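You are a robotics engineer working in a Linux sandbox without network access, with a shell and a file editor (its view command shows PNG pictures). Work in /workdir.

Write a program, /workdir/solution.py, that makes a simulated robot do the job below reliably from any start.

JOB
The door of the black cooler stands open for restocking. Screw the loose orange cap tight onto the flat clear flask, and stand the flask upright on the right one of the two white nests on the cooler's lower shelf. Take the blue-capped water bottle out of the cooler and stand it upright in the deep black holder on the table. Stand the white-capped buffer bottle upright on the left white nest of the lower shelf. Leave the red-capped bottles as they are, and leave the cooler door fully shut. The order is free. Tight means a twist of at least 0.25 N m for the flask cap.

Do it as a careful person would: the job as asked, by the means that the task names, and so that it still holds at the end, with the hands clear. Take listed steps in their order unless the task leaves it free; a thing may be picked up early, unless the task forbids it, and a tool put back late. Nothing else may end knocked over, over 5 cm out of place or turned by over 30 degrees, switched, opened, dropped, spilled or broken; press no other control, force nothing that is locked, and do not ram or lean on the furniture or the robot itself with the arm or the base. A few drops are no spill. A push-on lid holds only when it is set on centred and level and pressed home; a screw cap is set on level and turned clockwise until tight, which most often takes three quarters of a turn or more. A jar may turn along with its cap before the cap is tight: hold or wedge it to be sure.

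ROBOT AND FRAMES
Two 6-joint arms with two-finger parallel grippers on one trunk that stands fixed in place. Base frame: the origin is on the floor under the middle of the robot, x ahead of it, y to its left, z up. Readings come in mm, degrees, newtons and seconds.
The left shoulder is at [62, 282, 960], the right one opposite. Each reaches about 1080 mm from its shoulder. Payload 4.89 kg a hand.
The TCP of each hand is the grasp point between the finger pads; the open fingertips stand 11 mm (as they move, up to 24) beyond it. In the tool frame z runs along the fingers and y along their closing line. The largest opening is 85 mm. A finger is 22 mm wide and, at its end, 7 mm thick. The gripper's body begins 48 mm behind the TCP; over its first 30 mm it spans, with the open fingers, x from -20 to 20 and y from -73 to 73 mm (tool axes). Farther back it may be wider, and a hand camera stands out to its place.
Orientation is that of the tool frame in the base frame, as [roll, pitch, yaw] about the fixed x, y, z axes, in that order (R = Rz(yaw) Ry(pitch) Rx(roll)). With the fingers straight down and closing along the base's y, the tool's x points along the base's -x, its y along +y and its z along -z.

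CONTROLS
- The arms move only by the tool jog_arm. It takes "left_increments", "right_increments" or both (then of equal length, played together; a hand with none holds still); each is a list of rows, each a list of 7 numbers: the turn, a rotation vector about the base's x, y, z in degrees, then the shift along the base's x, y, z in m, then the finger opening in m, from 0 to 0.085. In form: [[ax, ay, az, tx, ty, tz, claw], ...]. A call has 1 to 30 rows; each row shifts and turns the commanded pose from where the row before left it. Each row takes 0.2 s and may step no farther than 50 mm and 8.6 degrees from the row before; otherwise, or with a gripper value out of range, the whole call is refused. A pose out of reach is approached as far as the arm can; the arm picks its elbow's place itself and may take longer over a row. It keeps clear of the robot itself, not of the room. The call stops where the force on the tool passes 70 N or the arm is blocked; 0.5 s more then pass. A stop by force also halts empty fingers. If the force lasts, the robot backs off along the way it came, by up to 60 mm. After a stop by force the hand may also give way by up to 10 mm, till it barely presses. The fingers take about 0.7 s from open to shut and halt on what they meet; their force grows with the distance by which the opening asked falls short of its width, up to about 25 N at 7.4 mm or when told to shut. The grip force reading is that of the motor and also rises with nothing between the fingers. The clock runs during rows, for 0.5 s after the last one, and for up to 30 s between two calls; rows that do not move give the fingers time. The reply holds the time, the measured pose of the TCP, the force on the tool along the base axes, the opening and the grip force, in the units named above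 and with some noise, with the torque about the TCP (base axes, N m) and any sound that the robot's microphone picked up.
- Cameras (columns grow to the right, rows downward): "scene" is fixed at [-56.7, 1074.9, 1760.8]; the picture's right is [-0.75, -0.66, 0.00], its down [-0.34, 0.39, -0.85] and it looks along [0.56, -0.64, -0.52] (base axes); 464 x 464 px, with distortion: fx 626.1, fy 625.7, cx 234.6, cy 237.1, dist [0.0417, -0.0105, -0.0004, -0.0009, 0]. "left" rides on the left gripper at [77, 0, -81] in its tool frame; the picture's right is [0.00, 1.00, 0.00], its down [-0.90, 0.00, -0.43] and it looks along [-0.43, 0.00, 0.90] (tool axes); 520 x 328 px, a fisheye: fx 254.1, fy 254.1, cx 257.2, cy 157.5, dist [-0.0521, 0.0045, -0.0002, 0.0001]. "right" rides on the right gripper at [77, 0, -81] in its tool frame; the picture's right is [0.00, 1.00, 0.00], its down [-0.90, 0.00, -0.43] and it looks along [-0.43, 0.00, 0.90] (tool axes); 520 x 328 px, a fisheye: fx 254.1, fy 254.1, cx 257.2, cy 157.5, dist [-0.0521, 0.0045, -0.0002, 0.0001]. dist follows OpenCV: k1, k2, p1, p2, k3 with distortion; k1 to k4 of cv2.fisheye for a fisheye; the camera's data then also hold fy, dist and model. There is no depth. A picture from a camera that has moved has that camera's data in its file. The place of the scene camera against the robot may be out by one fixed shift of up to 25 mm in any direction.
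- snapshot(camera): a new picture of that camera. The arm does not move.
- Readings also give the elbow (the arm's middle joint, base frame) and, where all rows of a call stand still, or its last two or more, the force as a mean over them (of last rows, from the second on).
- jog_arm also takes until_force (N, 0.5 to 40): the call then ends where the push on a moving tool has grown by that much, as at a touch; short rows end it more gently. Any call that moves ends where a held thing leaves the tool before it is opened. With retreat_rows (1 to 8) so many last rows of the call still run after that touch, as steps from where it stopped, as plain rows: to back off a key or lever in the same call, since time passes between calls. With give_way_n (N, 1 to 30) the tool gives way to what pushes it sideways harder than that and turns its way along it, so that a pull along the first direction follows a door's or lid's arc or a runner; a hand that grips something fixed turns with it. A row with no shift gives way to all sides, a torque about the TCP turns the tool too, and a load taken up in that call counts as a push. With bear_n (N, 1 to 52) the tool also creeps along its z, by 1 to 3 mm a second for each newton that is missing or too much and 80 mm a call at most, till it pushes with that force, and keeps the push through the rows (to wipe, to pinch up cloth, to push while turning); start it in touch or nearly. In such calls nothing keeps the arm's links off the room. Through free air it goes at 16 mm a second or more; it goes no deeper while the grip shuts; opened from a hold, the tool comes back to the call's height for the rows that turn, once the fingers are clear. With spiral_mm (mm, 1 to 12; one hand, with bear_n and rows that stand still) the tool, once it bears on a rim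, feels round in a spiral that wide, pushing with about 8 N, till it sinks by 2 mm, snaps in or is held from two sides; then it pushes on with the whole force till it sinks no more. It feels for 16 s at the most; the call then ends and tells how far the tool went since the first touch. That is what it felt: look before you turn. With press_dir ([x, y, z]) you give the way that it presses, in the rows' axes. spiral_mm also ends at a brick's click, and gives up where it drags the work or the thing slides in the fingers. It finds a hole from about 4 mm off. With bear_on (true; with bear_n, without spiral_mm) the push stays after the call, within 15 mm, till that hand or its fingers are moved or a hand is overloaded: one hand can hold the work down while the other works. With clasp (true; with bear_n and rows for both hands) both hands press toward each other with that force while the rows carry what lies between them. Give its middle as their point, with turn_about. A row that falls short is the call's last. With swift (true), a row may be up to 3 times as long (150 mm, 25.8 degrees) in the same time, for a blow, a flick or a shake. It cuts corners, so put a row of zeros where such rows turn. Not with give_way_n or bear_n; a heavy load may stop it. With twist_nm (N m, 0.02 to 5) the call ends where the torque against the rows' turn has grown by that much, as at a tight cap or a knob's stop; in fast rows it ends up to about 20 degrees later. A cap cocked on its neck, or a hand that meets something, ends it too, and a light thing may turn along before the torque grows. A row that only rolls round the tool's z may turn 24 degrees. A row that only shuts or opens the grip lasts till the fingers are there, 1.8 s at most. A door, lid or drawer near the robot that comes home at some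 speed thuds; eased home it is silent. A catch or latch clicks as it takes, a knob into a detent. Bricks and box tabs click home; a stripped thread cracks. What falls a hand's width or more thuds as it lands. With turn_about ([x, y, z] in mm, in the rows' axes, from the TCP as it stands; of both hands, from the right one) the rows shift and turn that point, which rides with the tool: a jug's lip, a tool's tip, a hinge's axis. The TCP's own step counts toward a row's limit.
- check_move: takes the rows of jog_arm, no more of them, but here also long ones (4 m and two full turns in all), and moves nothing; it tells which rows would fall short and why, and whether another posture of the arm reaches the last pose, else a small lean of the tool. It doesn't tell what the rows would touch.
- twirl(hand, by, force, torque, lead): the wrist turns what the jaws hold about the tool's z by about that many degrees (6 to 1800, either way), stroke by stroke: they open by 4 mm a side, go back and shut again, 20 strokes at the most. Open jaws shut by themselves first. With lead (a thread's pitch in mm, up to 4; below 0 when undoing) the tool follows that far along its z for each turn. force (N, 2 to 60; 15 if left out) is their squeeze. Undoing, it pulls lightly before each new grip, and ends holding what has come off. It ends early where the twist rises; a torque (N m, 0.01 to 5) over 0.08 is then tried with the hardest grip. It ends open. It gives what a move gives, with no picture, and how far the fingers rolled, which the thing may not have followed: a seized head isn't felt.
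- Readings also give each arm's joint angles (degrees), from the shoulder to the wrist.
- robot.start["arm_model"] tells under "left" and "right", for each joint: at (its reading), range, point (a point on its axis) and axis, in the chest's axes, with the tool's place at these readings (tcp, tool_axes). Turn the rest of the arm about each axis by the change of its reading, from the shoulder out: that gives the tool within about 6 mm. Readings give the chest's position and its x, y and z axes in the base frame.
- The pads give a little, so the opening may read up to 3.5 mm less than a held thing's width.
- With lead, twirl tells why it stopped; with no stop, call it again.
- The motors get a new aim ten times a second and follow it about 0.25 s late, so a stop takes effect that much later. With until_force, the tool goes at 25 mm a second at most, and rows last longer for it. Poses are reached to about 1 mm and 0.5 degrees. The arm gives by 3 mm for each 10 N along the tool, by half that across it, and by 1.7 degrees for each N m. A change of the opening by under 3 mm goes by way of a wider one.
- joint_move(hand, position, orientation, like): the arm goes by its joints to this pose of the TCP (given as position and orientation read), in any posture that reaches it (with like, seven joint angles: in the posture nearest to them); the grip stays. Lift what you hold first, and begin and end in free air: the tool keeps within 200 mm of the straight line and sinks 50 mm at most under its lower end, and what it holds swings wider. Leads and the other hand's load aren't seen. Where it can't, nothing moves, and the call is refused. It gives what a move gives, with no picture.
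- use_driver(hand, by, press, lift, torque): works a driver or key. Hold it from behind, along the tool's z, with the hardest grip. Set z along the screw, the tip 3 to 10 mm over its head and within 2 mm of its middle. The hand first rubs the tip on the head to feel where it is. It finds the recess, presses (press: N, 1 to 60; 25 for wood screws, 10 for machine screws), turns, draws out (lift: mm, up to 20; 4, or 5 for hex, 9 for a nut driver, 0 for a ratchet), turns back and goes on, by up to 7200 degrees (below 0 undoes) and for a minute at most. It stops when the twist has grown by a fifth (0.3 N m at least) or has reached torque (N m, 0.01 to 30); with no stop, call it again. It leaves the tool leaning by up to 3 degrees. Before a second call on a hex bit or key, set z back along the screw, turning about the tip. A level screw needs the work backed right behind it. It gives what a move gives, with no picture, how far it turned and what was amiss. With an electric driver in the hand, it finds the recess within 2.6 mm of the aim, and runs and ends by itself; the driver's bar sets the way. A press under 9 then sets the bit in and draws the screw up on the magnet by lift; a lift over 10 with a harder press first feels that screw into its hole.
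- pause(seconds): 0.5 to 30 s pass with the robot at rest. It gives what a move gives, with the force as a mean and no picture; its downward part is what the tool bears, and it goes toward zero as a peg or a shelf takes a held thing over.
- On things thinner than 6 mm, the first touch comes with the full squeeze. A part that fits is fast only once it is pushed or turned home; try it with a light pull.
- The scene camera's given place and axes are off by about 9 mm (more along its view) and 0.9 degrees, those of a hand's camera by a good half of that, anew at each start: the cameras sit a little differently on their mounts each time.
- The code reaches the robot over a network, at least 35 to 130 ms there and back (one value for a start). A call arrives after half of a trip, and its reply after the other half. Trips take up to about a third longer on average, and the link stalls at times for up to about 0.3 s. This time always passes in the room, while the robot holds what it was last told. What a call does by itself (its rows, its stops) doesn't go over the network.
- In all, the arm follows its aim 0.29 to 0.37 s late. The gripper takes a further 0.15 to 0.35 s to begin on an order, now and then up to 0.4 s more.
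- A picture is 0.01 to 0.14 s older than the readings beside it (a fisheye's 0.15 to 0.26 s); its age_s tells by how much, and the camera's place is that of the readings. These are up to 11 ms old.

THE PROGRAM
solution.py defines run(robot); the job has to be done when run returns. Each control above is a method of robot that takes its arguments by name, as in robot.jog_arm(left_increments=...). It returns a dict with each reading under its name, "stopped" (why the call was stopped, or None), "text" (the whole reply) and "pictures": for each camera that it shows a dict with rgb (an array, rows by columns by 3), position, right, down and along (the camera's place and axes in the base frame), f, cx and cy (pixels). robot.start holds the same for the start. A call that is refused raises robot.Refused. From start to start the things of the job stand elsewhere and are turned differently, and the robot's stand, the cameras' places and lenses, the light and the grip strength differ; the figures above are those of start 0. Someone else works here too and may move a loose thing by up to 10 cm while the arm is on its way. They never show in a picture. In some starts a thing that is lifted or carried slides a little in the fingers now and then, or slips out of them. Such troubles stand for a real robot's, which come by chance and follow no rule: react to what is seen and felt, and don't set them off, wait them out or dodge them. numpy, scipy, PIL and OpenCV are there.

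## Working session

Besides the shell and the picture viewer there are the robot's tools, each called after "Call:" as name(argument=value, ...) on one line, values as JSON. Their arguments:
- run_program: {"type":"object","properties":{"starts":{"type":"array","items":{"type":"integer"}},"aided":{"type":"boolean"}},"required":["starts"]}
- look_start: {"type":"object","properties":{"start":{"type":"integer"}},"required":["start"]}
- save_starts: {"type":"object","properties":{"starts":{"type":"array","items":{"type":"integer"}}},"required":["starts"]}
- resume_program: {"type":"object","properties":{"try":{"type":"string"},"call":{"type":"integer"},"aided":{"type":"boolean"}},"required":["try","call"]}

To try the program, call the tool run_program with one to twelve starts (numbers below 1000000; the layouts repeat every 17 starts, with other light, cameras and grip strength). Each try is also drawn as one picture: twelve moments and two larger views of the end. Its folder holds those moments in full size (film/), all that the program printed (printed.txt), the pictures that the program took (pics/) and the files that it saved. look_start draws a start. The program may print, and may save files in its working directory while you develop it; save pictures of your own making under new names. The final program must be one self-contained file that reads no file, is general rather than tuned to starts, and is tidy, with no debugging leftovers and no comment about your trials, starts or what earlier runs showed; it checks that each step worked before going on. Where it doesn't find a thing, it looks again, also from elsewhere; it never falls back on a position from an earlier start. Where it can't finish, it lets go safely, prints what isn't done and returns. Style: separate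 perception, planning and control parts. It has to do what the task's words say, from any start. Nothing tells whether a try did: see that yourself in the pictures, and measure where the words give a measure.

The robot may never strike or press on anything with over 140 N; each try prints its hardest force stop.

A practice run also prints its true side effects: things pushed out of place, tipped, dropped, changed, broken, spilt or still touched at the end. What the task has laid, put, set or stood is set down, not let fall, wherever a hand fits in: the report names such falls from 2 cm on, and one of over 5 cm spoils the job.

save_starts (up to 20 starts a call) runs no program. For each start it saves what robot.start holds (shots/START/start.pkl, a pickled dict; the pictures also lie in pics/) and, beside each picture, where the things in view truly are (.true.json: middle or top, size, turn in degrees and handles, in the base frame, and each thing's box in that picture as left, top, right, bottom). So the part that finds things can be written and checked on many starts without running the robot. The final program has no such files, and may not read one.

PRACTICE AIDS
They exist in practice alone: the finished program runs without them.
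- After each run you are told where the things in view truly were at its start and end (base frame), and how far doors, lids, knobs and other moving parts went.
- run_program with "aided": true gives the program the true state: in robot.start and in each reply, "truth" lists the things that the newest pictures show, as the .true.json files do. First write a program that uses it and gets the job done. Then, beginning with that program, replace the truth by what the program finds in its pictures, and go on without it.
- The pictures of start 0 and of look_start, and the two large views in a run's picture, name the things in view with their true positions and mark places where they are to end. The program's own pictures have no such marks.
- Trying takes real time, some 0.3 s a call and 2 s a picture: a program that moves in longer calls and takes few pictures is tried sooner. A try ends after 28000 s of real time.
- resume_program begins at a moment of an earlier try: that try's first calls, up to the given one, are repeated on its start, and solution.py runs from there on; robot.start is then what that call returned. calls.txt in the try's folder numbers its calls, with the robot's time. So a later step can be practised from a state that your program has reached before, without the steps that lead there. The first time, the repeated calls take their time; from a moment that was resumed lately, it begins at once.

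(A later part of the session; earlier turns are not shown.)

```bash
cd /workdir; cat src/p4_job.py
```

```text
# ======================================================================================
# The job
# ======================================================================================

ATTEMPTS = 5
TIGHT_TWIST, LEAST_TWIST = 0.36, 0.29  # N m: aimed at, and accepted when the fingers slip


class Job:
    """The steps of the job; each one checks its result and tries again where that can help."""

    def __init__(self, robot):
        link = Link(robot)
        self.left, self.right = Arm(link, "left"), Arm(link, "right")
        self.scene = Scene()
        self.planner = Planner(self.scene)
        self.taken_from = None
        self.cap_tight = self.holder_sought = self.door_shut = False

    def undone(self):
        scene = self.scene
        placed = [scene.holder.pose is not None and scene.is_seated(thing) for thing in scene.goods]
        goals = ("the cap screwed tight", "the flask on the right nest", "the water bottle in the holder",
                 "the buffer bottle on the left nest", "the cooler door shut")
        return [goal for goal, met in zip(goals, (self.cap_tight, *placed, self.door_shut)) if not met]

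    def _persist(self, step):
        """Tries a step until it works, but not past a second knock; after a mishap the hand is cleared."""
        mishaps = []
        while len(mishaps) < 2 * ATTEMPTS and sum(isinstance(mishap, Knocked) for mishap in mishaps) < 2:
            try:
                if mishaps:
                    self.clear_hand()
                    self._review()
                return step()
            except Unfinished as problem:
                print(f"Mishap: {problem}.")
                mishaps.append(problem)
        raise mishaps[-1]

    # ---- looking ----

    def survey(self):
        """Finds the furniture, the door and the loose things, and calibrates the left camera."""
        left, scene = self.left, self.scene
        for lookout in BENCH_LOOKOUTS:
            left.move(lookout)
            cooler_views = [left.look()]
            if scene.find_bench(cooler_views):
                break
        else:
            raise Unfinished("the nests in the cooler were not found")
        left.move(scene.bench @ COOLER_LOOKOUT)
        cooler_views.append(left.look())
        left.move(scene.bench @ COOLER_CORNER)
        for shift in ((0, 0, 0), (-20, 25, 0), (0, -25, 15)):
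            if scene.calibrate(cooler_views, [self._look_from(scene.bench @ lookout.shifted(shift))
                                              for lookout in TABLE_LOOKOUTS]):
                break
        else:
            raise Unfinished("the things on the table were not found")
        if not scene.find_door(cooler_views):
            raise Unfinished("the cooler door was not found")
        scene.find(scene.water, cooler_views, scene.cooler_tiles())

    def _travel(self, pose):
        left = self.left
        if left.flipped:
            left.move(*self.planner.route(left.pose, pose, left.load))
        else:
            left.move(self.planner.outside(left.pose))
            left.swing(pose, step=GENTLE_STEP if left.load else BRISK_STEP)

    def _look_from(self, pose):
        self._travel(pose)
        return self.left.look()

    def _look_round(self):
        """Yields pictures from one lookout after another, the nearest first."""
        lookouts = [self.scene.bench @ pose for pose in (LEVEL_LOOKOUTS if self.left.flipped else TABLE_LOOKOUTS)]
        return map(self._look_from, sorted(lookouts, key=self.left.pose.distance))

    def _locate(self, thing):
        """Searches for a thing whose place is not known."""
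        if thing.pose is None and not any(self.scene.track(thing, view) for view in self._look_round()):
            raise Unfinished(f"the {thing.name} was not found")

    def _review(self):
        """Looks at all things again; tells whether one was moved."""
        return any([self.scene.watch(view) for view in self._look_round()])

    def _as_planned(self, thing, planned, view):
        """Whether a picture shows a thing, and all around it, where a plan has them."""
        scene = self.scene
        if scene.should_show(thing, view) and not scene.track(thing, view):
            thing.pose = None
        others_moved = scene.watch(view, besides=thing)
        return not others_moved and thing.lies_like(planned)

    def _look_at_load(self, strict=False):
        """Notes how the load sits in the fingers and returns the view past it.

        With strict, a load that a level hand holds badly counts as slipped.
        """
        left = self.left
        view = left.look()
        seen = measure_in_hand(view, left.load)
        left.load = seen or left.load
        if strict and left.flipped and not (seen and self.planner.holds_well(seen)):
            raise Slipped(f"the {left.load.thing.name} slid too far in the fingers")
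        return view.behind([(left.load.thing.shape, view.hand @ left.load.in_hand)])

    # ---- taking and setting down ----

    def _take(self, thing, choose_grasp, opening, width, slack=2.5):
        """Reaches for a thing, looking again at every stop, and shuts the fingers on it."""
        left = self.left
        for _ in range(ATTEMPTS):
            left.grip(opening)
            self._locate(thing)
            planned, way_back = copy(thing), []
            *stops, grasp = self.planner.reach_path(choose_grasp())
            self._travel(stops[0])
            for stop in stops:
                left.move(stop)
                way_back.insert(0, stop)
                if not self._as_planned(thing, planned, left.look()):
                    break
            else:
                met = left.touch(grasp.shifted(thing.stance.position - planned.stance.position), force=8, step=5)
                if not met and abs(left.grip(0) - width) < slack:
                    left.load = held_load(thing, left.pose)._replace(width=left.opening)
                    self.taken_from, thing.pose = thing.stance, None
                    return
                left.grip(opening)
                left.move(*way_back)
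                break
            left.move(*way_back)
        raise Unfinished(f"the {thing.name} could not be taken hold of")

    def _lift(self):
        """Lifts the load clear; one that has not come up with the hand is set back and let go."""
        left = self.left
        grasp, above, outside = self.planner.lift_path(left.pose)
        try:
            left.move(above, step=15)
            self._look_at_load(strict=True)
        except Slipped:
            if left.load:
                self._look_at_load()
                righted = self.planner.righting(left.pose, left.load)
                left.touch(righted, righted.at_height(grasp.position[2] - 5), force=3)
                self._release(left.load.thing, self.taken_from)
            raise
        left.move(outside, step=GENTLE_STEP if self.scene.in_cooler(grasp.position) else 30)

    def _lower(self, choose_path):
        """Lowers the load until its seat bears it, planning anew where it sees a change; returns its pose there."""
        left, thing = self.left, self.left.load.thing
        for _ in range(ATTEMPTS):
            planned, way_back, changed = left.load, [], False
            *stops, low = choose_path()
            self._travel(stops[0])
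            for stop in stops:
                if way_back and left.touch(stop, force=6, step=8):
                    break
                way_back.insert(0, stop)
                changed = self.scene.watch(self._look_at_load(strict=True)) or left.load is not planned
                if changed:
                    break
            else:
                if self._feel_for_seat(stops[-1], low):
                    return low @ planned.in_hand
            left.move(*way_back)
            if not changed:
                break
        raise Unfinished(f"the {thing.name} could not be set down")

    def _feel_for_seat(self, above, low):
        """Goes down until the load is borne at the right height, stepping aside from a rim."""
        left = self.left
        lowest = -4 if left.flipped else -20  # how a load hangs is less well known from above
        for aside in np.outer((0, 4, -4), low.axes[:, 1]):
            left.move(above.shifted(aside))
            met = left.touch(low.shifted(aside - 20 * EZ), force=3)
            if met and lowest < left.pose.position[2] - low.position[2] < 12:
                return True
        return False

    def _release(self, thing, seat):
        """Opens the fingers, draws back and sees where the thing stands."""
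        left = self.left
        left.grip(OPEN)
        outside, lookout, *_ = self.planner.reach_path(left.pose)
        left.move(lookout, step=20)
        thing.pose = upright(seat.position, seat.yaw)
        if not self.scene.track(thing, left.look()):
            thing.pose = None
        left.move(outside)

    def clear_hand(self):
        """Leaves the left hand open and clear; what it holds is stood on a free spot of the table."""
        left, planner = self.left, self.planner
        if left.load:
            self._look_at_load()
            *stops, above, low = planner.stopover(left.load) if left.flipped else planner.parking(left.load)
            self._travel(stops[0])
            left.move(*stops)
            if not left.touch(above, low.shifted(-30 * EZ), force=3):
                raise Unfinished(f"the table was not felt under the {left.load.thing.name}")
            self._release(left.load.thing, low @ left.load.in_hand)
        elif left.asked_opening == 0:
            left.grip(OPEN)
            left.move(planner.reach_path(left.pose)[1], step=20)
        left.move(planner.outside(left.pose))

    # ---- the cap ----

    def cap_flask(self):
        """Screws the cap on tight and leaves the flask standing on the table."""
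        self._persist(self._close_flask)

    def _close_flask(self):
        if self.scene.flask.top is COLLAR:
            self._seat_cap()
        if not self.cap_tight:
            self._lift_by_cap()
            self._tighten()
            self._release(self.scene.flask, self._lower(lambda: self.planner.parking(self.left.load)))

    def _pick_cap(self):
        """Takes the cap from straight above; one that does not lie ready for that is righted first."""
        left, cap = self.left, self.scene.cap
        for _ in range(2 * ATTEMPTS):
            self._locate(cap)
            self._locate(self.scene.flask)
            if self.planner.flask_should_move():
                self._move_flask()
            self._take(cap, self.planner.cap_grasp, CAP_OPENING, cap.grip_width, slack=13)
            self._lift()
            if is_ready(cap, left.pose) and abs(left.opening - cap.grip_width) < 2.5:
                return
            self._right_cap()
        raise Unfinished("the cap could not be stood upright")

    def _move_flask(self):
        """Takes the open flask by its neck, just above the table, to a spot with room for the capping."""
        left, flask, planner = self.left, self.scene.flask, self.planner
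        self._take(flask, planner.neck_grasp, CAP_OPENING, np.mean(NECK_WIDTHS), slack=np.ptp(NECK_WIDTHS) / 2 + 3)
        try:
            left.move(*planner.skimming_path(left.pose, self.taken_from), step=GENTLE_STEP)
        finally:
            if left.load:
                left.touch(left.pose.shifted(-15 * EZ), force=3)
                self._release(flask, (left.pose @ left.load.in_hand).at_height(TABLE_Z))

    def _right_cap(self):
        """Lays the cap on a free spot and rocks it over there, a quarter turn at a time."""
        left, cap = self.left, self.scene.cap
        laid = self._lower(lambda: self.planner.rocking_place(left.load))
        spot = upright(laid.position, left.pose.yaw - 180)
        for _ in range((cap.top is ROLLED_CAP) + 2 * (cap.top is UPTURNED_CAP)):
            arc = rocking_arc(spot)
            left.grip(CAP_OPENING)
            left.move(*[pose.shifted(3 * EZ) for pose in arc[2::-1]], arc[0])
            if abs(left.grip(0) - cap.grip_width) > 2.5:
                break
            left.move(*[pose.shifted(12 * EZ) for pose in arc], step=10)
            left.touch(arc[-1].shifted(-8 * EZ), force=2, step=2)
            spot = spot @ Pose(-10 * EX)
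        self._release(cap, spot)

    def _seat_cap(self):
        left, scene, planner = self.left, self.scene, self.planner
        self._pick_cap()
        for bias in (0, 0, 2, -2):
            self._locate(scene.flask)
            planned, (yaw, lean) = copy(scene.flask), planner.hooking(left.load)
            hover = (planner.cap_on_neck(yaw, lean) @ left.load.in_hand.inverse()).at_height(HOVER_Z)
            left.swing(hover, step=GENTLE_STEP)
            if not self._as_planned(scene.flask, planned, self._look_at_load()):
                continue
            if self._hook_cap(yaw, lean, bias):
                left.grip(CAP_OPENING)
                scene.flask.top = SEATED_TOP
                left.move(left.pose.at_height(HOVER_Z))
                return
            left.move(hover)
        raise Unfinished("the cap could not be set on the neck")

    def _hook_cap(self, yaw, lean, bias):
        """Dips one side of the cap over the neck, draws it home, levels it and presses it down."""
        left = self.left

        def at(tilt, slide, rise):
            return self.planner.cap_on_neck(yaw, lean, tilt, slide + bias, rise) @ left.load.in_hand.inverse()

        def rise_now(tilt, slide):
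            return left.pose.position[2] - at(tilt, slide, 0).position[2]

        left.move(at(HOOK_TILT, 4, 12))
        left.touch(at(HOOK_TILT, 4, -7), force=2, step=2)
        rise = rise_now(HOOK_TILT, 4)
        left.move(at(HOOK_TILT, 4, rise + 1), at(HOOK_TILT, -3.5, rise + 1), at(10, -3.5, rise - 1.5),
                  at(0, -3, rise - 1), at(0, 0, rise - 2), step=1.5, swing=3.0)
        met = left.touch(at(0, 0, -20), force=3, step=2)
        seated = met and rise_now(0, 0) < -7.5
        if not seated:
            left.move(at(0, 0, 15), step=10)
        return seated

    def _lift_by_cap(self):
        """Starts the thread, lifts the flask by its cap and sees how it hangs."""
        left, scene, flask = self.left, self.scene, self.scene.flask
        sweep = FIRST_TURN if flask.top is SEATED_TOP else 0
        self._take(flask, lambda: self.planner.turning_grasp(sweep), CAP_OPENING, scene.cap.grip_width)
        if sweep:
            left.screw(sweep, 12, bear_n=8, twist_nm=0.2)
        flask.top = SCREWED_TOP
        on_table = (left.pose @ left.load.in_hand).at_height(TABLE_Z)
        left.load = left.load._replace(in_hand=left.pose.inverse() @ on_table)
        left.move(left.pose.shifted(60 * EZ), step=15)
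        for _ in range(3):
            view = left.look()
            if search([view], COLLAR, [self.taken_from]).quality > 0.6:
                flask.top, flask.pose = COLLAR, self.taken_from
                left.load = left.load._replace(thing=scene.cap, in_hand=left.load.in_hand @ Pose((0, 0, 143)))
                raise Unfinished("the cap did not catch the thread")
            hanging = measure_hanging(view, measure_in_hand(view, left.load) or left.load)
            if hanging:
                left.load = hanging
                return
            left.swing(left.pose.turned(EZ, 40, left.pose.position))
        raise Unfinished("the flask was lost from sight")

    def _tighten(self):
        """Brings the flask to the right hand, which holds it while the left one twists the cap."""
        left, right = self.left, self.right
        left.move(*self.planner.hanging_path(left.pose.shifted(-60 * EZ), left.load)[1:], step=30)
        left.swing(LEFT_HUB)
        left.move(LEFT_TUCKED)
        left.swing(LEFT_FOLDED, LEFT_BEHIND)
        before = MEETING.shifted(-90 * MEETING.axes[:, 2])
        right.grip(75)
        right.move(Pose((300, -450, 1230), right.pose.axes))
        right.swing(RIGHT_FOLDED, RIGHT_BEHIND, RIGHT_READY, before)
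        try:
            left.swing(self.planner.meeting(left.load).shifted((0, 60, 15)))
            self._look_at_load()
            left.move(self.planner.meeting(left.load))
            right.move(MEETING.shifted(-6 * MEETING.axes[:, 2]), step=20)
            if abs(right.grip(0) - self.scene.flask.grip_width) > 3:
                raise Unfinished("the right hand did not get hold of the flask")
            self._twist_tight()
        finally:
            right.grip(75)
            right.move(before)
            right.swing(RIGHT_READY, RIGHT_BEHIND)
            left.move(left.pose.shifted((0, 60, 15)))
            left.swing(LEFT_BEHIND, LEFT_FOLDED)
            left.move(LEFT_TUCKED, LEFT_HUB)

    def _twist_tight(self):
        """Turns the cap in short strokes until it resists; the right hand holds the flask."""
        left, twists = self.left, []
        load, flask = left.load, left.pose @ left.load.in_hand
        grip_z = flask.position[2] + CAP_GRIP_HEIGHT
        left.load = None
        try:
            while not self.cap_tight and len(twists) < 60:
                unwind = 120 * (left.joints[6] < -160)
                if unwind or left.pose.position[2] > grip_z + 5:
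                    left.grip(CAP_OPENING)
                    left.swing(left.pose.turned(EZ, unwind, left.pose.position).at_height(grip_z))
                    left.grip(0)
                stopped = left.screw(8, 4, twist_nm=0.6)
                twists.append(left.twist)
                self.cap_tight = stopped or twists[-1] > TIGHT_TWIST or min(twists[-4:]) > LEAST_TWIST
        finally:
            left.load = Load(load.thing, left.pose.inverse() @ flask, left.grip(0))
        if not self.cap_tight:
            raise Unfinished("the cap did not come tight")
        print(f"The cap is tight: it resists with {twists[-1]:.2f} N m.")

    # ---- the cooler ----

    def restock(self):
        """Carries the flask and the bottles to their seats with a level hand."""
        left = self.left
        left.swing(FLIP_START)
        for joints in (*FLIP_JOINTS, solve_arm("left", FLIP_END, flipped=True)):
            left.repose(joints)
        self._persist(self._seat_goods)

    def _seat_goods(self):
        scene = self.scene
        for _ in range(3 * ATTEMPTS):
            for thing in (scene.holder, *scene.goods):
                self._locate(thing)
            misplaced = [thing for thing in scene.goods if not scene.is_seated(thing)]
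            if misplaced:
                self._carry(self._choose_carry(misplaced))
            elif not self._review():
                return
        raise Unfinished("the flask and the bottles did not all stay in place")

    def _choose_carry(self, things):
        """Moves a thing out of the way only if a second look shows that there is no other way."""
        for _ in range(2):
            with suppress(NoWay):
                return self.planner.direct_carry(things)
            if not self._review():
                break
        return self.planner.freeing_carry(things)

    def _carry(self, carry):
        """Takes a thing to its spot or seat; if the holder is not where it was, the water bottle goes back."""
        scene, planner = self.scene, self.planner
        thing, spot, _ = carry
        self._take(thing, lambda: planner.side_grasp(thing), OPEN, thing.grip_width)
        self._lift()
        if thing is scene.water and not spot and not self._sight_holder() and not self.holder_sought:
            scene.holder.pose, self.holder_sought, spot = None, True, self.taken_from
        self._release(thing, self._lower(lambda: planner.placing(self.left.load, spot or scene.seat(thing))))

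    def _sight_holder(self):
        """Looks for the holder past the held bottle; tells whether it was found."""
        left = self.left
        for lookout in self.planner.holder_lookouts(left.pose, left.load)[:2]:
            self._travel(lookout.at_height(TRAVEL_Z))
            left.move(lookout)
            if self.scene.track(self.scene.holder, self._look_at_load(strict=True)):
                return True
        return False

    def shut_door(self):
        """Pushes the door home with the right hand and feels that it stays shut."""
        right, scene, planner = self.right, self.scene, self.planner
        self._travel(scene.bench @ LEFT_ASIDE)
        start = scene.door_angle + 8
        push = planner.door_arc(start)
        joints = solve_arm("right", push(start))
        right.grip(0)
        right.swing(np.array([joints[0], *RIGHT_BEHIND[1:]]), joints)
        right.move(*map(push, np.arange(start, 5, -3)), push(5), step=15)
        for force in (12, 20, 30):
            right.touch(push(-2), force=force)
            right.move(push(5), step=15)
            if right.touch(push(-2), force=3) and right.pose.distance(push(0)) < 11:
                self.door_shut = True
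                break
        right.move(push(5), push(5).shifted(-100 * scene.bench.axes[:, 0]), step=20)
        if not self.door_shut:
            raise Unfinished("the door did not stay shut")


def run(robot):
    job = Job(robot)
    try:
        job.survey()
        job.cap_flask()
        job.restock()
        job.shut_door()
    except Unfinished as problem:
        with suppress(Unfinished):
            job.clear_hand()
        print(f"Stopped: {problem}. Not done: {', '.join(job.undone())}.")
    else:
        print("The job is done.")
```

```bash
cd /workdir; cat src/p2_planning.py
```

```text
# ======================================================================================
# Planning
# ======================================================================================

# The arms are mirror images. Joints are listed as read; the third reading is always 0, and the
# elbow's range ends where the arm would fold onto itself.
JOINT_RANGE = np.array([(-170, 170), (-95, 112), (-90, 90), (2, 154), (-66, 273), (-170, 170), (-175, 175)])
ARM_BASE = np.array([60.0, 420.0, 960.0])
UPPER_ARM, FOREARM, WRIST_OFFSET, WRIST_LENGTH, TOOL_LENGTH = 425.0, 392.0, 134.0, 100.0, 242.0
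FLANGE_AXES = np.array([[-1.0, 0, 0], [0, 0, -1], [0, -1, 0]])
MIRROR = {"left": np.eye(3), "right": np.diag([1.0, -1.0, 1.0])}

# Fixed obstacles as (low corner, high corner); things rest on the first two.
BENCH_BLOCKS = {
    "table": ((TABLE_EDGE, -450, 0), (1300, 1500, TABLE_Z)),
    "lower shelf": ((718, -300, 995), (1250, 190, NEST_Z)),
    "upper shelf": ((718, -300, 1306), (1250, 190, 1318)),
    "cooler left": ((698, 188, 800), (1250, 230, 1720)),
    "cooler right": ((698, -340, 800), (1250, -295, 1720)),
    "cooler base": ((698, -340, 800), (1250, 230, 890)),
    "red bottle": ((863, 108, 1000), (937, 182, 1185)),
    "incubator": ((590, 736, 800), (1300, 1500, 1800)),
    "incubator door": ((533, 718, 835), (595, 1500, 1800)),
}
ROBOT_BLOCKS = (((-160, -560, 640), (162, 560, 800)), ((-110, -30, 800), (-50, 30, 1500)),
                ((-110, -70, 1420), (40, 70, 1530)))
DOOR_BLOCKS = (((0, -32, 820), (578, 2, 1720)), ((520, 0, 890), (552, 45, 1030)))

OPEN, CAP_OPENING = 85.0, 46.0
HOVER_Z = 1030.0  # a downward hand clears everything on the table
TRAVEL_Z = 1165.0  # a level hand and its load clear everything on the table
AMPLE_CLEARANCE, FAIR_CLEARANCE, LEAST_CLEARANCE, BARRED = 25.0, 5.0, -3.0, -1000.0
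FLASK_GRIP, BOTTLE_GRIP = (73.0, 9.0), (98.0, 5.0)  # height and pitch of the level hand
CAP_GRIP_HEIGHT, NECK_GRIP_HEIGHT = 159.0, 146.0
FIRST_TURN = 168.0
HOOK_TILT, ROCK_TILT = 14.0, 41.0
PINCH_TILTS = (0, -15, 15, -28, 28, -ROCK_TILT, ROCK_TILT)

# The hands meet behind the mast, where the cooler's door is not in the way.
MEETING = Pose((-340, 180, 1020), pointing(80, 0, 180))
LEFT_FOLDED = np.array([0, -44, 0, 114, 70, 90, 0])
LEFT_BEHIND = np.array([145, -44, 0, 114, 70, 90, 0])
RIGHT_FOLDED = np.array([-10, -48, 0, 108, 60, 90, -10])
RIGHT_BEHIND = np.array([138, -48, 0, 108, 60, 90, 0])
RIGHT_READY = np.array([138, 0, 0, 110, 170, 120, 0])
LEFT_HUB = Pose((500, 430, 1170), downward(0))
LEFT_TUCKED = Pose((270, 290, 1200), downward(0))

# The left wrist flips over between its downward and its level work.
FLIP_START = Pose((400, 400, 1250), downward(0))
FLIP_JOINTS = ((-30, -35, 0, 115, 40, 25, 0), (-30, -35, 0, 115, 15, -25, 0))
FLIP_END = Pose((480, 330, 1200), pointing(0, 25))

# Where the left camera looks from; all but the first are in the bench frame.
BENCH_LOOKOUTS = [Pose((520, 130, 1250), pointing(-20, 62, 180)), Pose((480, 60, 1270), pointing(-10, 58, 180)),
                  Pose((540, 200, 1230), pointing(-25, 62, 180))]
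COOLER_LOOKOUT = Pose((620, -20, 1230), pointing(-10, 70, 180))
COOLER_CORNER = Pose((560, 200, 1230), pointing(-10, 80, 180))
TABLE_LOOKOUTS = [Pose((640, 480, 1150), downward(0)), Pose((760, 520, 1090), downward(-80)),
                  Pose((790, 480, 1080), downward(0)), Pose((770, 460, 1090), downward(90))]
LEVEL_LOOKOUTS = [Pose((520, 330, TRAVEL_Z), pointing(15, 30)), Pose((600, 560, TRAVEL_Z), pointing(0, 20)),
                  Pose((600, 60, TRAVEL_Z), pointing(-15, 10)), Pose((615, -60, TRAVEL_Z), pointing(-5, 10))]
FREE_SPOT, CAPPING_SPOT = Pose((780, 480, TABLE_Z)), Pose((820, 390, TABLE_Z))
LEFT_ASIDE = Pose((680, 570, TRAVEL_Z), pointing(0, 10))

Block = namedtuple("Block", "pose half rounding kind")
Option = namedtuple("Option", "plan penalty")
Carry = namedtuple("Carry", "thing spot left_over")  # without a spot, the thing goes to its seat


class NoWay(Unfinished):
    """None of the ways to do a step is clear and within reach."""


def solve_arm(hand, pose, flipped=False):
    """Joint angles for a tool pose with the elbow up; None when out of reach."""
    mirror = MIRROR[hand]
    axes = mirror @ pose.axes @ mirror
    wrist = mirror @ pose.position - TOOL_LENGTH * axes[:, 2] - ARM_BASE
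    radius = np.hypot(*wrist[:2])
    if radius <= WRIST_OFFSET:
        return None
    azimuth = heading(wrist) + np.degrees(np.arcsin(WRIST_OFFSET / radius))
    axes, wrist = turn(EZ, -azimuth) @ axes, turn(EZ, -azimuth) @ wrist
    sign = -1 if flipped else 1
    bend = sign * np.degrees(np.arccos(np.clip(-axes[1, 2], -1, 1)))
    pitch = np.degrees(np.arctan2(-sign * axes[0, 2], -sign * axes[2, 2]))
    x, _, z = wrist - WRIST_LENGTH * turn(EY, pitch)[:, 0]
    cosine = (x * x + z * z - UPPER_ARM ** 2 - FOREARM ** 2) / (2 * UPPER_ARM * FOREARM)
    if abs(cosine) > 1:
        return None
    elbow = np.arccos(cosine)
    lift = np.degrees(np.arctan2(x, z) - np.arctan2(FOREARM * np.sin(elbow), UPPER_ARM + FOREARM * cosine))
    elbow = np.degrees(elbow)
    rest = (turn(EY, pitch) @ turn(EX, bend) @ FLANGE_AXES).T @ axes
    return np.array([wrap(-azimuth), lift, 0, elbow, wrap(lift + elbow - pitch - 103.5) + 103.5, bend,
                     -heading(rest[:, 0])])


def arm_frames(hand, joints):
    """The tool pose and the points of the arm from the shoulder to the wrist."""
    swivel, pitch = turn(EZ, -joints[0]), turn(EY, joints[1] + joints[3] - joints[4])
    elbow = UPPER_ARM * turn(EY, joints[1])[:, 2]
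    wrist = elbow + FOREARM * turn(EY, joints[1] + joints[3])[:, 2]
    points = np.array([-138 * EY, elbow - 138 * EY, elbow - 7 * EY, wrist - 7 * EY, wrist - WRIST_OFFSET * EY,
                       wrist - WRIST_OFFSET * EY + WRIST_LENGTH * pitch[:, 0]]) @ swivel.T + ARM_BASE
    axes = swivel @ pitch @ turn(EX, joints[5]) @ FLANGE_AXES @ turn(EZ, -joints[6])
    mirror = MIRROR[hand]
    return Pose(mirror @ (points[-1] + TOOL_LENGTH * axes[:, 2]), mirror @ axes @ mirror), points @ mirror


def held_load(thing, grasp):
    """How a thing will sit in the hand once the fingers have centred and squared it."""
    yaw = thing.pose.yaw if is_downward(grasp) else heading(grasp.axes[:, 2])
    in_hand = grasp.inverse() @ upright(thing.stance.position, yaw)
    return Load(thing, in_hand.shifted(-in_hand.position[1] * EY), thing.grip_width)


def cap_pinch(spot, tilt):
    """The hand at a cap on the table, tilted about its closing line; a positive tilt raises the camera."""
    axes = downward(spot.yaw) @ turn(EY, tilt)
    height = 2.5 + np.abs(axes[2]) @ (11.0, 0.0, 7.5)
    return Pose(spot.position + height * EZ - 16 * axes[:, 2], axes)


def is_ready(cap, grasp):
    """Whether a cap taken by a grasp can go onto the flask as it is."""
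    return cap.top is LOOSE_CAP and grasp.pitch > 85


def rocking_arc(spot):
    """The hand's poses that tip a cap over by nearly a quarter turn."""
    return [cap_pinch(spot, tilt) for tilt in np.linspace(-ROCK_TILT, ROCK_TILT, 5)]


def joint_margin(joints):
    return min((joints - JOINT_RANGE[:, 0]).min(), (JOINT_RANGE[:, 1] - joints).min(), abs(joints[5]) - 10)


def straight_path(poses, step=45.0, swing=12.0):
    """Poses at short intervals along straight lines through the given ones."""
    path = [poses[0]]
    for start, end in zip(poses, poses[1:]):
        rotation = rotation_between(start.axes, end.axes)
        angle = np.linalg.norm(rotation)
        count = int(np.ceil(max(start.distance(end) / step, angle / swing, 1)))
        path += [Pose(start.position + (end.position - start.position) * share,
                      turn(unit(rotation), angle * share) @ start.axes if angle > 1e-6 else start.axes)
                 for share in np.arange(1, count + 1) / count]
    return path


def joint_path(hand, joint_sets, swing=6.0):
    """Tool poses along straight lines in joint space."""
    return [arm_frames(hand, joints)[0] for start, end in zip(joint_sets, joint_sets[1:])
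            for joints in np.linspace(start, end, int(np.abs(np.subtract(end, start)).max() / swing) + 2)[1:]]


def capsules(*items):
    """Rows of (x, y, z, radius) for spheres that fill (start, end, radius, count) capsules."""
    return np.vstack([np.column_stack([np.linspace(start, end, count), np.full(count, radius)])
                      for start, end, radius, count in items])


def gripper_spheres(opening):
    """The gripper in its tool frame: its body with the camera and its clamp, and its fingertips."""
    tip, finger = fingertip_reach(opening), opening / 2 + 5
    clamp = [turn(EZ, angle) @ (42, 0, -109) for angle in range(0, 360, 24)]
    body = capsules(((0, -50, -64), (0, 50, -64), 23, 6), ((45, 0, -115), (80, 0, -90), 24, 3),
                    *[(point, point, 14, 1) for point in clamp],
                    *[((0, side * (finger + 6), -32), (0, side * 52, -50), 15, 2) for side in (-1, 1)])
    tips = capsules(*[((0, side * finger, tip - 9), (0, side * (finger + 4), -20), 11, 3) for side in (-1, 1)])
    return body, tips


def block_between(frame, low, high, kind, rounding=0.0):
    return Block(frame @ Pose(np.add(low, high) / 2), np.subtract(high, low) / 2, rounding, kind)


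def block_distance(block, spheres):
    excess = np.abs(block.pose.inward(spheres[:, :3])) - block.half
    flat = excess[:, :2] + block.rounding
    level = np.linalg.norm(np.maximum(flat, 0), axis=1) + np.minimum(flat.max(1), 0) - block.rounding
    apart = np.hypot(np.maximum(level, 0), np.maximum(excess[:, 2], 0))
    return apart + np.minimum(np.maximum(level, excess[:, 2]), 0) - spheres[:, 3]


@contextmanager
def supposing(thing, pose):
    """Lets plans be made as if a thing stood at a pose."""
    known, thing.pose = thing.pose, pose
    try:
        yield
    finally:
        thing.pose = known


class Planner:
    """Chooses among ways to do a step by the room that the arm has on each."""

    def __init__(self, scene, least_room=LEAST_CLEARANCE):
        self.scene, self.least_room = scene, least_room

    # ---- clearance ----

    def _blocks(self, besides, with_door):
        scene, origin = self.scene, Pose((0, 0, 0))
        blocks = [block_between(scene.bench, *corners, "support" if index < 2 else "wall")
                  for index, corners in enumerate(BENCH_BLOCKS.values())]
        blocks += [block_between(origin, *corners, "wall") for corners in ROBOT_BLOCKS]
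        if with_door:
            blocks += [block_between(scene.door(scene.door_angle), *c, "wall") for c in DOOR_BLOCKS]
        bearer = scene.holder if scene.water in besides else None
        return blocks + [block_between(thing.pose, (-length / 2, -width / 2, 0), (length / 2, width / 2, height),
                                       "support" if thing is bearer else "wall", rounding)
                         for thing in scene.things if thing.pose is not None and thing not in besides
                         for length, width, height, rounding in thing.blocks]

    def clearance(self, poses, flipped=False, opening=OPEN, load=None, besides=(), hand="left"):
        """The least room along a path, in mm, from all but the things in besides; very low if out of reach."""
        if load:
            opening, besides = load.width, [load.thing, *besides]
        gripper, tips = gripper_spheres(opening)
        carried = np.zeros((0, 4))
        if load:
            length, _, height, _ = load.thing.blocks[0]
            ends = load.in_hand.outward([(0, 0, min(length, height) / 2), (0, 0, max(height - length / 2, 8))])
            carried = capsules((*ends, length / 2, 3))
        links, fingers, loads, least = [], [], [], np.inf
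        for pose in straight_path(poses):
            joints = solve_arm(hand, pose, flipped)
            if joints is None or joint_margin(joints) < 4:
                return BARRED
            shoulder, elbow, forearm, wrist, knuckle, flange = arm_frames(hand, joints)[1]
            inner = capsules((shoulder, elbow, 56, 8), (elbow, forearm, 60, 3), (forearm, wrist, 44, 12))
            placed = [np.column_stack([pose.outward(s[:, :3]), s[:, 3]]) for s in (gripper, tips, carried)]
            outer = np.vstack([capsules((flange - 20 * pose.axes[:, 2], pose.outward((0, 0, -105)), 41, 7)), placed[0]])
            gaps = np.linalg.norm(inner[:, None, :3] - outer[:, :3], axis=2) - inner[:, None, 3] - outer[:, 3]
            least = min(least, gaps.min() + 15, 3 * joint_margin(joints))
            across = unit(knuckle - wrist)
            links += [inner, outer, capsules((wrist - 25 * across, knuckle + 25 * across, 47, 8),
                                             (wrist, wrist, 66, 1), (knuckle, flange, 44, 4))]
            fingers.append(placed[1])
            loads.append(placed[2])
        links, fingers, loads = map(np.vstack, (links, fingers, loads))
        everything = np.vstack([links, fingers, loads])
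        for block in self._blocks(besides, hand == "left"):
            least = min(least, block_distance(block, links if block.kind == "support" else everything).min())
        return least

    def _room_at(self, spot):
        """The room round a thing that stands at a spot of the table."""
        foot = np.array([[*spot.position + 20 * EZ, 45]])
        return min(block_distance(block, foot)[0] for block in self._blocks([], False)[1:])

    def choose(self, what, options, *checks):
        """The plan with the best balance of preference and room, which is the least that any check gives."""
        best, best_score = None, -np.inf
        for plan, penalty in sorted(options, key=lambda option: option.penalty):
            room, needed = AMPLE_CLEARANCE, max(self.least_room, best_score + penalty + 0.1)
            with suppress(NoWay):
                for check in checks:
                    if room >= needed:
                        room = min(room, check(plan))
                if room >= needed:
                    best, best_score = plan, room - penalty
        if best is None:
            raise NoWay(f"there is no clear way to {what}")
        return best

    def room_ahead(self, plan_steps, *arguments):
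        """Grades the room for later steps, which a method of the planner works out."""
        for needed, grade in ((FAIR_CLEARANCE, AMPLE_CLEARANCE), (LEAST_CLEARANCE, FAIR_CLEARANCE)):
            with suppress(NoWay):
                plan_steps(Planner(self.scene, needed), *arguments)
                return grade
        return BARRED

    # ---- work from above ----

    def cap_grasp(self):
        """A grasp of the cap, from straight above and across its round side where there is room for that."""
        cap = self.scene.cap
        swings = range(0, 360, 15)
        spots = [cap.pose @ upright((0, 0, 0), swing) for swing in swings]
        options = [Option(cap_pinch(spot, tilt), abs(wrap(spot.yaw)) / 60 + abs(tilt) / 4 + 18 * bool(tilt)
                          + 30 * (cap.oblong and swing % 180 > 0))
                   for spot, swing in zip(spots, swings) for tilt in PINCH_TILTS]
< truncated lines 289-320 >
... = self.scene.flask
        grip_yaw = (Pose((0, 0, 0), downward(0)) @ load.in_hand).yaw
        options = [Option((flask.pose.yaw + quarter + grip_yaw, side * flask.pose.axes[:, 0]),
                          abs(wrap(flask.pose.yaw + quarter)) / 60) for quarter in (-90, 90) for side in (-1, 1)]

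        def room(plan):
            caps = [self.cap_on_neck(*plan, rise=50), self.cap_on_neck(*plan, HOOK_TILT, 4, 12),
                    self.cap_on_neck(*plan, HOOK_TILT, 4, -6), self.cap_on_neck(*plan, rise=-12)]
            return self.clearance([cap @ load.in_hand.inverse() for cap in caps], opening=29, besides=[flask])

        return self.choose("set the cap on the flask", options, room)

    def turning_grasp(self, sweep):
        """A grasp of the cap on the flask with room for a clockwise turn."""
        flask = self.scene.flask
        position = flask.pose.position + CAP_GRIP_HEIGHT * EZ

        def room(grasp):
            path = [grasp.turned(EZ, -angle, position) for angle in np.linspace(0, sweep, 5)]
            rolls = [solve_arm("left", pose) for pose in (path[0], path[-1])]
            if any(roll is None for roll in rolls) or rolls[0][6] < rolls[1][6] - 1:
                return BARRED
            return self.clearance(path, opening=CAP_OPENING, besides=[flask])

        options = [Option(Pose(position, downward(yaw)), abs(wrap(yaw - 30)) / 60) for yaw in range(-60, 181, 15)]
        return self.choose("take the flask by its cap", options, room)

    def neck_grasp(self):
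        """A grasp across the open flask's neck; a tilt of the hand gives more reach."""
        flask = self.scene.flask
        options = [Option(Pose(flask.pose.position + NECK_GRIP_HEIGHT * EZ, downward(yaw) @ turn(EY, tilt))
                          @ Pose(-14 * EZ), abs(wrap(yaw)) / 60 + abs(tilt) / 4 + 8 * (quarter % 2))
                   for quarter, yaw in enumerate(flask.pose.yaw + np.arange(0, 360, 90)) for tilt in PINCH_TILTS]
        return self.choose("take the flask by its neck", options, partial(self._pinch_room, flask))

    def skimming_path(self, grasp, start):
        """The hand's way that takes the open flask, just above the table, to a spot with room for the capping."""
        flask = self.scene.flask
        shifts = [distance * turn(EZ, azimuth)[:, 0]
                  for distance in range(30, 211, 30) for azimuth in range(0, 360, 20)]
        options = [Option(shift, np.linalg.norm(shift) / 40
                          + start.shifted(shift).distance(self.scene.bench @ CAPPING_SPOT) / 15) for shift in shifts]

        def path(shift):
            return [grasp.shifted(10 * EZ), grasp.shifted(shift + 10 * EZ)]

        def passage(shift):
            feet = [capsules((*pose.outward([(-21, 0, 10), (21, 0, 10)]), 21, 3))
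                    for pose in straight_path([start, start.shifted(shift)], step=10.0)]
            rooms = [min(block_distance(block, foot).min() for block in self._blocks([], False)[1:]) for foot in feet]
            on_table = self.scene.bench.inward(start.position + shift)[0] > TABLE_EDGE + 70
            return AMPLE_CLEARANCE if on_table and min(rooms) >= min(rooms[0], FAIR_CLEARANCE) else BARRED

        def room_there(shift):
            with supposing(flask, start.shifted(shift)):
                return self.room_ahead(Planner.plan_capping)

        with supposing(flask, None):
            return path(self.choose("move the flask", options, passage,
                                    lambda shift: self.clearance(path(shift), opening=CAP_OPENING), room_there))

    def hanging_path(self, low, load):
        """From a pose with the flask on the table up to the hub; the hand keeps its yaw."""
        hub = Pose(LEFT_HUB.position, low.axes)
        options = []
        for rise in (200, 160, 120, 80, 50):
            for side in (0, -70, 70):
                high = Pose(self.scene.bench.outward((660, 450 + side, 1170)), low.axes)
                options.append(Option([low, low.shifted(rise * EZ), high, hub], (200 - rise) / 30 + abs(side) / 35))
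        return self.choose("lift the flask", options, partial(self.clearance, load=load))

    def meeting(self, load):
        """The left hand's pose with the flask's flats between the right hand's fingers."""
        poses = [upright(MEETING.position - 62 * EZ, heading(MEETING.axes[:, 2]) + half) @ load.in_hand.inverse()
                 for half in (0, 180)]
        return min(poses, key=lambda pose: abs(solve_arm("left", pose)[6] - 70))

    def parking(self, load):
        """The path that stands a hanging load on the table, if possible where a level hand can take it."""
        options = [Option(self.scene.bench @ upright((x, y, TABLE_Z), yaw + half),
                          np.hypot(x - 820, y - 440) / 25 + abs(yaw) / 10
                          + abs(wrap(yaw + half + load.in_hand.inverse().yaw - 180)) / 120)
                   for x in (740, 780, 820, 860) for y in range(340, 641, 50)
                   for yaw in (-15, 0, 15) for half in (0, 180)]

        def room_from_side(spot):
            grasp = self._side_pose(self.scene.flask, spot, wrap(spot.yaw, 180))
            return max(self.clearance(self.reach_path(grasp), flipped=True) + FAIR_CLEARANCE, LEAST_CLEARANCE)

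        def path(spot):
            return self.hanging_path(spot @ load.in_hand.inverse(), load)[::-1]

        return path(self.choose(f"set the {load.thing.name} down", options, self._room_at, room_from_side,
                                lambda spot: self.clearance(path(spot), load=load)))

    def plan_capping(self):
        """Works out all steps from taking the cap to lifting the flask by it."""
        cap, flask = self.scene.cap, self.scene.flask
        grasp = self.cap_grasp()
        with supposing(flask, None):
            if not is_ready(cap, grasp) and is_ready(cap, self.cap_grasp()):
                raise NoWay("the flask stands too near the cap")
        first, level = held_load(cap, grasp), held_load(cap, cap_pinch(cap.pose, 0))
        with supposing(cap, None):
            self.hooking(level)
            turning = self.turning_grasp(FIRST_TURN)
            turned = turning.turned(EZ, -FIRST_TURN, turning.position)
            self.hanging_path(turned, held_load(flask, turned))
            if not is_ready(cap, grasp):
                self.rocking_place(first)

    def flask_should_move(self):
        """Whether the capping lacks room or reach that it would have with the flask elsewhere."""
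        flask, room = self.scene.flask, self.room_ahead(Planner.plan_capping)
        if room < AMPLE_CLEARANCE:
            with suppress(NoWay):
                with supposing(flask, None):
                    self.cap_grasp()
                first, last = self.skimming_path(self.neck_grasp(), flask.pose)
                with supposing(flask, flask.pose.shifted(last.position - first.position)):
                    return self.room_ahead(Planner.plan_capping) > room
        return False

    # ---- work from the side ----

    def _side_grip(self, thing):
        return FLASK_GRIP if thing is self.scene.flask else BOTTLE_GRIP

    def _side_pose(self, thing, pose, azimuth, steeper=0):
        height, pitch = self._side_grip(thing)
        return Pose(pose.position + height * EZ - 4 * turn(EZ, azimuth)[:, 0], pointing(azimuth, pitch + steeper))

    def holds_well(self, load):
        """Whether a load sits well enough in the level hand to be carried on."""
        grip, (height, pitch) = load.in_hand.inverse(), self._side_grip(load.thing)
        return grip.position[2] < height + 18 and abs(grip.pitch - pitch) < 14

    def righting(self, hand, load):
        """The hand's pose turned about its grip so that a swivelled load hangs upright."""
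        righted = hand.turned(hand.axes[:, 1], hand.pitch - load.in_hand.inverse().pitch, hand.position)
        return righted if hand.pitch < righted.pitch - 6 and self.clearance([righted], True) > 0 else hand

    def outside(self, pose):
        """A pose drawn level out of the cooler, or raised above the table, to travel from."""
        if is_downward(pose):
            return pose.at_height(max(HOVER_Z, pose.position[2]))
        if pose.position[2] < NEST_Z + 40 or not self.scene.in_cooler(pose.outward((0, 0, 120))):
            return pose.at_height(TRAVEL_Z)
        depth = self.scene.bench.inward(pose.position)[0] - 615
        return pose.shifted(-max(depth, 0) * unit(pose.axes[:, 2] * (1, 1, 0)))

    def reach_path(self, grasp):
        """The open hand's way from outside to a grasp, with stops to look from."""
        distances = (np.clip((HOVER_Z - grasp.position[2]) / 2, 0, 70),) if is_downward(grasp) else (105, 55)
        stops = [grasp.shifted(-distance * grasp.axes[:, 2]) for distance in distances]
        return [self.outside(stops[0]), *stops, grasp]

    def lift_path(self, grasp):
        """The loaded hand's way from a grasp: grasp, just above, outside."""
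        above = grasp.shifted((30 if self.scene.in_cooler(grasp.position) else 60) * EZ)
        return [grasp, above, self.outside(above)]

    def route(self, start, end, load):
        """The level hand's way to an outside pose: straight if that is clear, else round the cooler's corner."""
        corner = self.scene.bench @ Pose((590, 320, TRAVEL_Z), pointing(0, end.pitch))
        straight, roundabout = [self.outside(start), end], [self.outside(start), corner, end]
        needed = np.clip(self.clearance(roundabout, flipped=True, load=load) - 3, 0, AMPLE_CLEARANCE)
        return straight if self.clearance(straight, flipped=True, load=load) > needed else roundabout

    def _visit_room(self, grasp, load):
        return min(self.clearance(self.reach_path(grasp), flipped=True, besides=[load.thing]),
                   self.clearance(self.lift_path(grasp), flipped=True, load=load))

    def side_grasp(self, thing):
        """A level grasp; the flask is taken by its flats, a little steeper if the holder is in the way."""
        if thing is self.scene.flask:
            options = [Option(self._side_pose(thing, thing.stance, wrap(thing.pose.yaw, 180) + swing, steeper),
                              abs(swing) + 2.5 * steeper) for swing in range(-12, 13, 4) for steeper in (0, 4)]
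        else:
            usual = -10 * self.scene.in_cooler(thing.pose.position)
            options = [Option(self._side_pose(thing, thing.stance, usual + swing), abs(swing) / 6)
                       for swing in range(-40, 56, 5)]
        return self.choose(f"pick up the {thing.name}", options,
                           lambda grasp: self._visit_room(grasp, held_load(thing, grasp)))

    def placing(self, load, seat):
        """The path that stands a load on a seat; one that has swivelled may keep a slight lean."""
        grip = load.in_hand.inverse()
        usual = -12 * self.scene.in_cooler(seat.position) - heading(grip.axes[:, 2])
        swivel = round(np.clip(grip.pitch - self._side_grip(load.thing)[1], -7, 7))
        options = [Option(upright(seat.position, usual + swing) @ grip.turned(grip.axes[:, 1], lean, np.zeros(3)),
                          abs(swing) / 6 + 2 * abs(lean))
                   for swing in range(-24, 37, 3) for lean in {0, swivel}]
        low = self.choose(f"set the {load.thing.name} down", options, lambda pose: self._visit_room(pose, load))
        return self.lift_path(low)[::-1]

    def _free_spots(self):
        spots = [Option(self.scene.bench @ Pose((x, y, TABLE_Z)), np.hypot(x - 760, y - 460) / 30)
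                 for x in range(680, 890, 40) for y in range(320, 661, 40)]
        return [option for option in spots if self._room_at(option.plan) > 10]

    def stopover(self, load):
        """The path that stands a badly held load on a free spot of the table."""
        spot = self.choose(f"stand the {load.thing.name} on the table", self._free_spots(), self._room_at,
                           lambda spot: self._visit_room(self.placing(load, spot)[-1], load))
        return self.placing(load, spot)

    def _direct_carries(self, things):
        return [Carry(thing, None, [other for other in things if other is not thing]) for thing in things]

    def plan_carrying(self, carry):
        """Works out a carry and, in some order, those that are left after it."""
        load = held_load(carry.thing, self.side_grasp(carry.thing))
        low = self.placing(load, carry.spot or self.scene.seat(carry.thing))[-1]
        with supposing(carry.thing, low @ load.in_hand):
            for following in self._direct_carries(carry.left_over):
                with suppress(NoWay):
                    return self.plan_carrying(following)
        if carry.left_over:
            raise NoWay(f"the {carry.thing.name} would be in the way")

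    def _best_carry(self, options):
        return self.choose("carry the things to their seats", options, partial(self.room_ahead, Planner.plan_carrying))

    def direct_carry(self, things):
        """The carry to begin with, so that all things can go straight to their seats."""
        return self._best_carry([Option(carry, 0) for carry in self._direct_carries(things)])

    def freeing_carry(self, things):
        """A carry that moves a thing out of the way; failing that, any that can be done."""
        options = [Option(Carry(thing, spot, things + [thing] * (thing not in things)), penalty)
                   for spot, penalty in self._free_spots() for thing in self.scene.goods]
        return self._best_carry(options + [Option(Carry(thing, None, []), 2 * AMPLE_CLEARANCE) for thing in things])

    def holder_lookouts(self, hand, load):
        """Poses from which the holder shows beside the held bottle, best first."""
        holder = self.scene.holder.pose.position
        poses = [Pose(holder + turn(EZ, azimuth) @ (-ahead, aside, 150), pointing(azimuth, hand.pitch))
                 for aside in (-240, -200, 220) for ahead in (150, 190) for azimuth in (-10, 0, -20)]
        return [pose for pose in poses if self.clearance(
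            self.route(hand, pose.at_height(TRAVEL_Z), load) + [pose], flipped=True, load=load) > 10]

    # ---- the door ----

    def door_push(self, radius, steer, angle):
        """The right hand's pose with its shut fingertips on the outside of the door."""
        axes = self.scene.bench.axes @ pointing(10 + steer * angle, 20, 180)
        return Pose(self.scene.door(angle).outward((radius, 2, 1270)) - 24 * axes[:, 2], axes)

    def door_arc(self, start):
        """The pushing hand's pose as a function of the door's angle."""
        options = [Option(partial(self.door_push, radius, steer), (548 - radius) / 4 + (0.3 - steer) * 50)
                   for radius in (548, 525, 500, 450) for steer in (0.3, 0.22, 0.15, 0.07, 0.0)]
        return self.choose("push the door shut", options, lambda push: self.clearance(
            [push(angle) for angle in np.linspace(start + 2, 2, 15)], opening=0, hand="right"))
```

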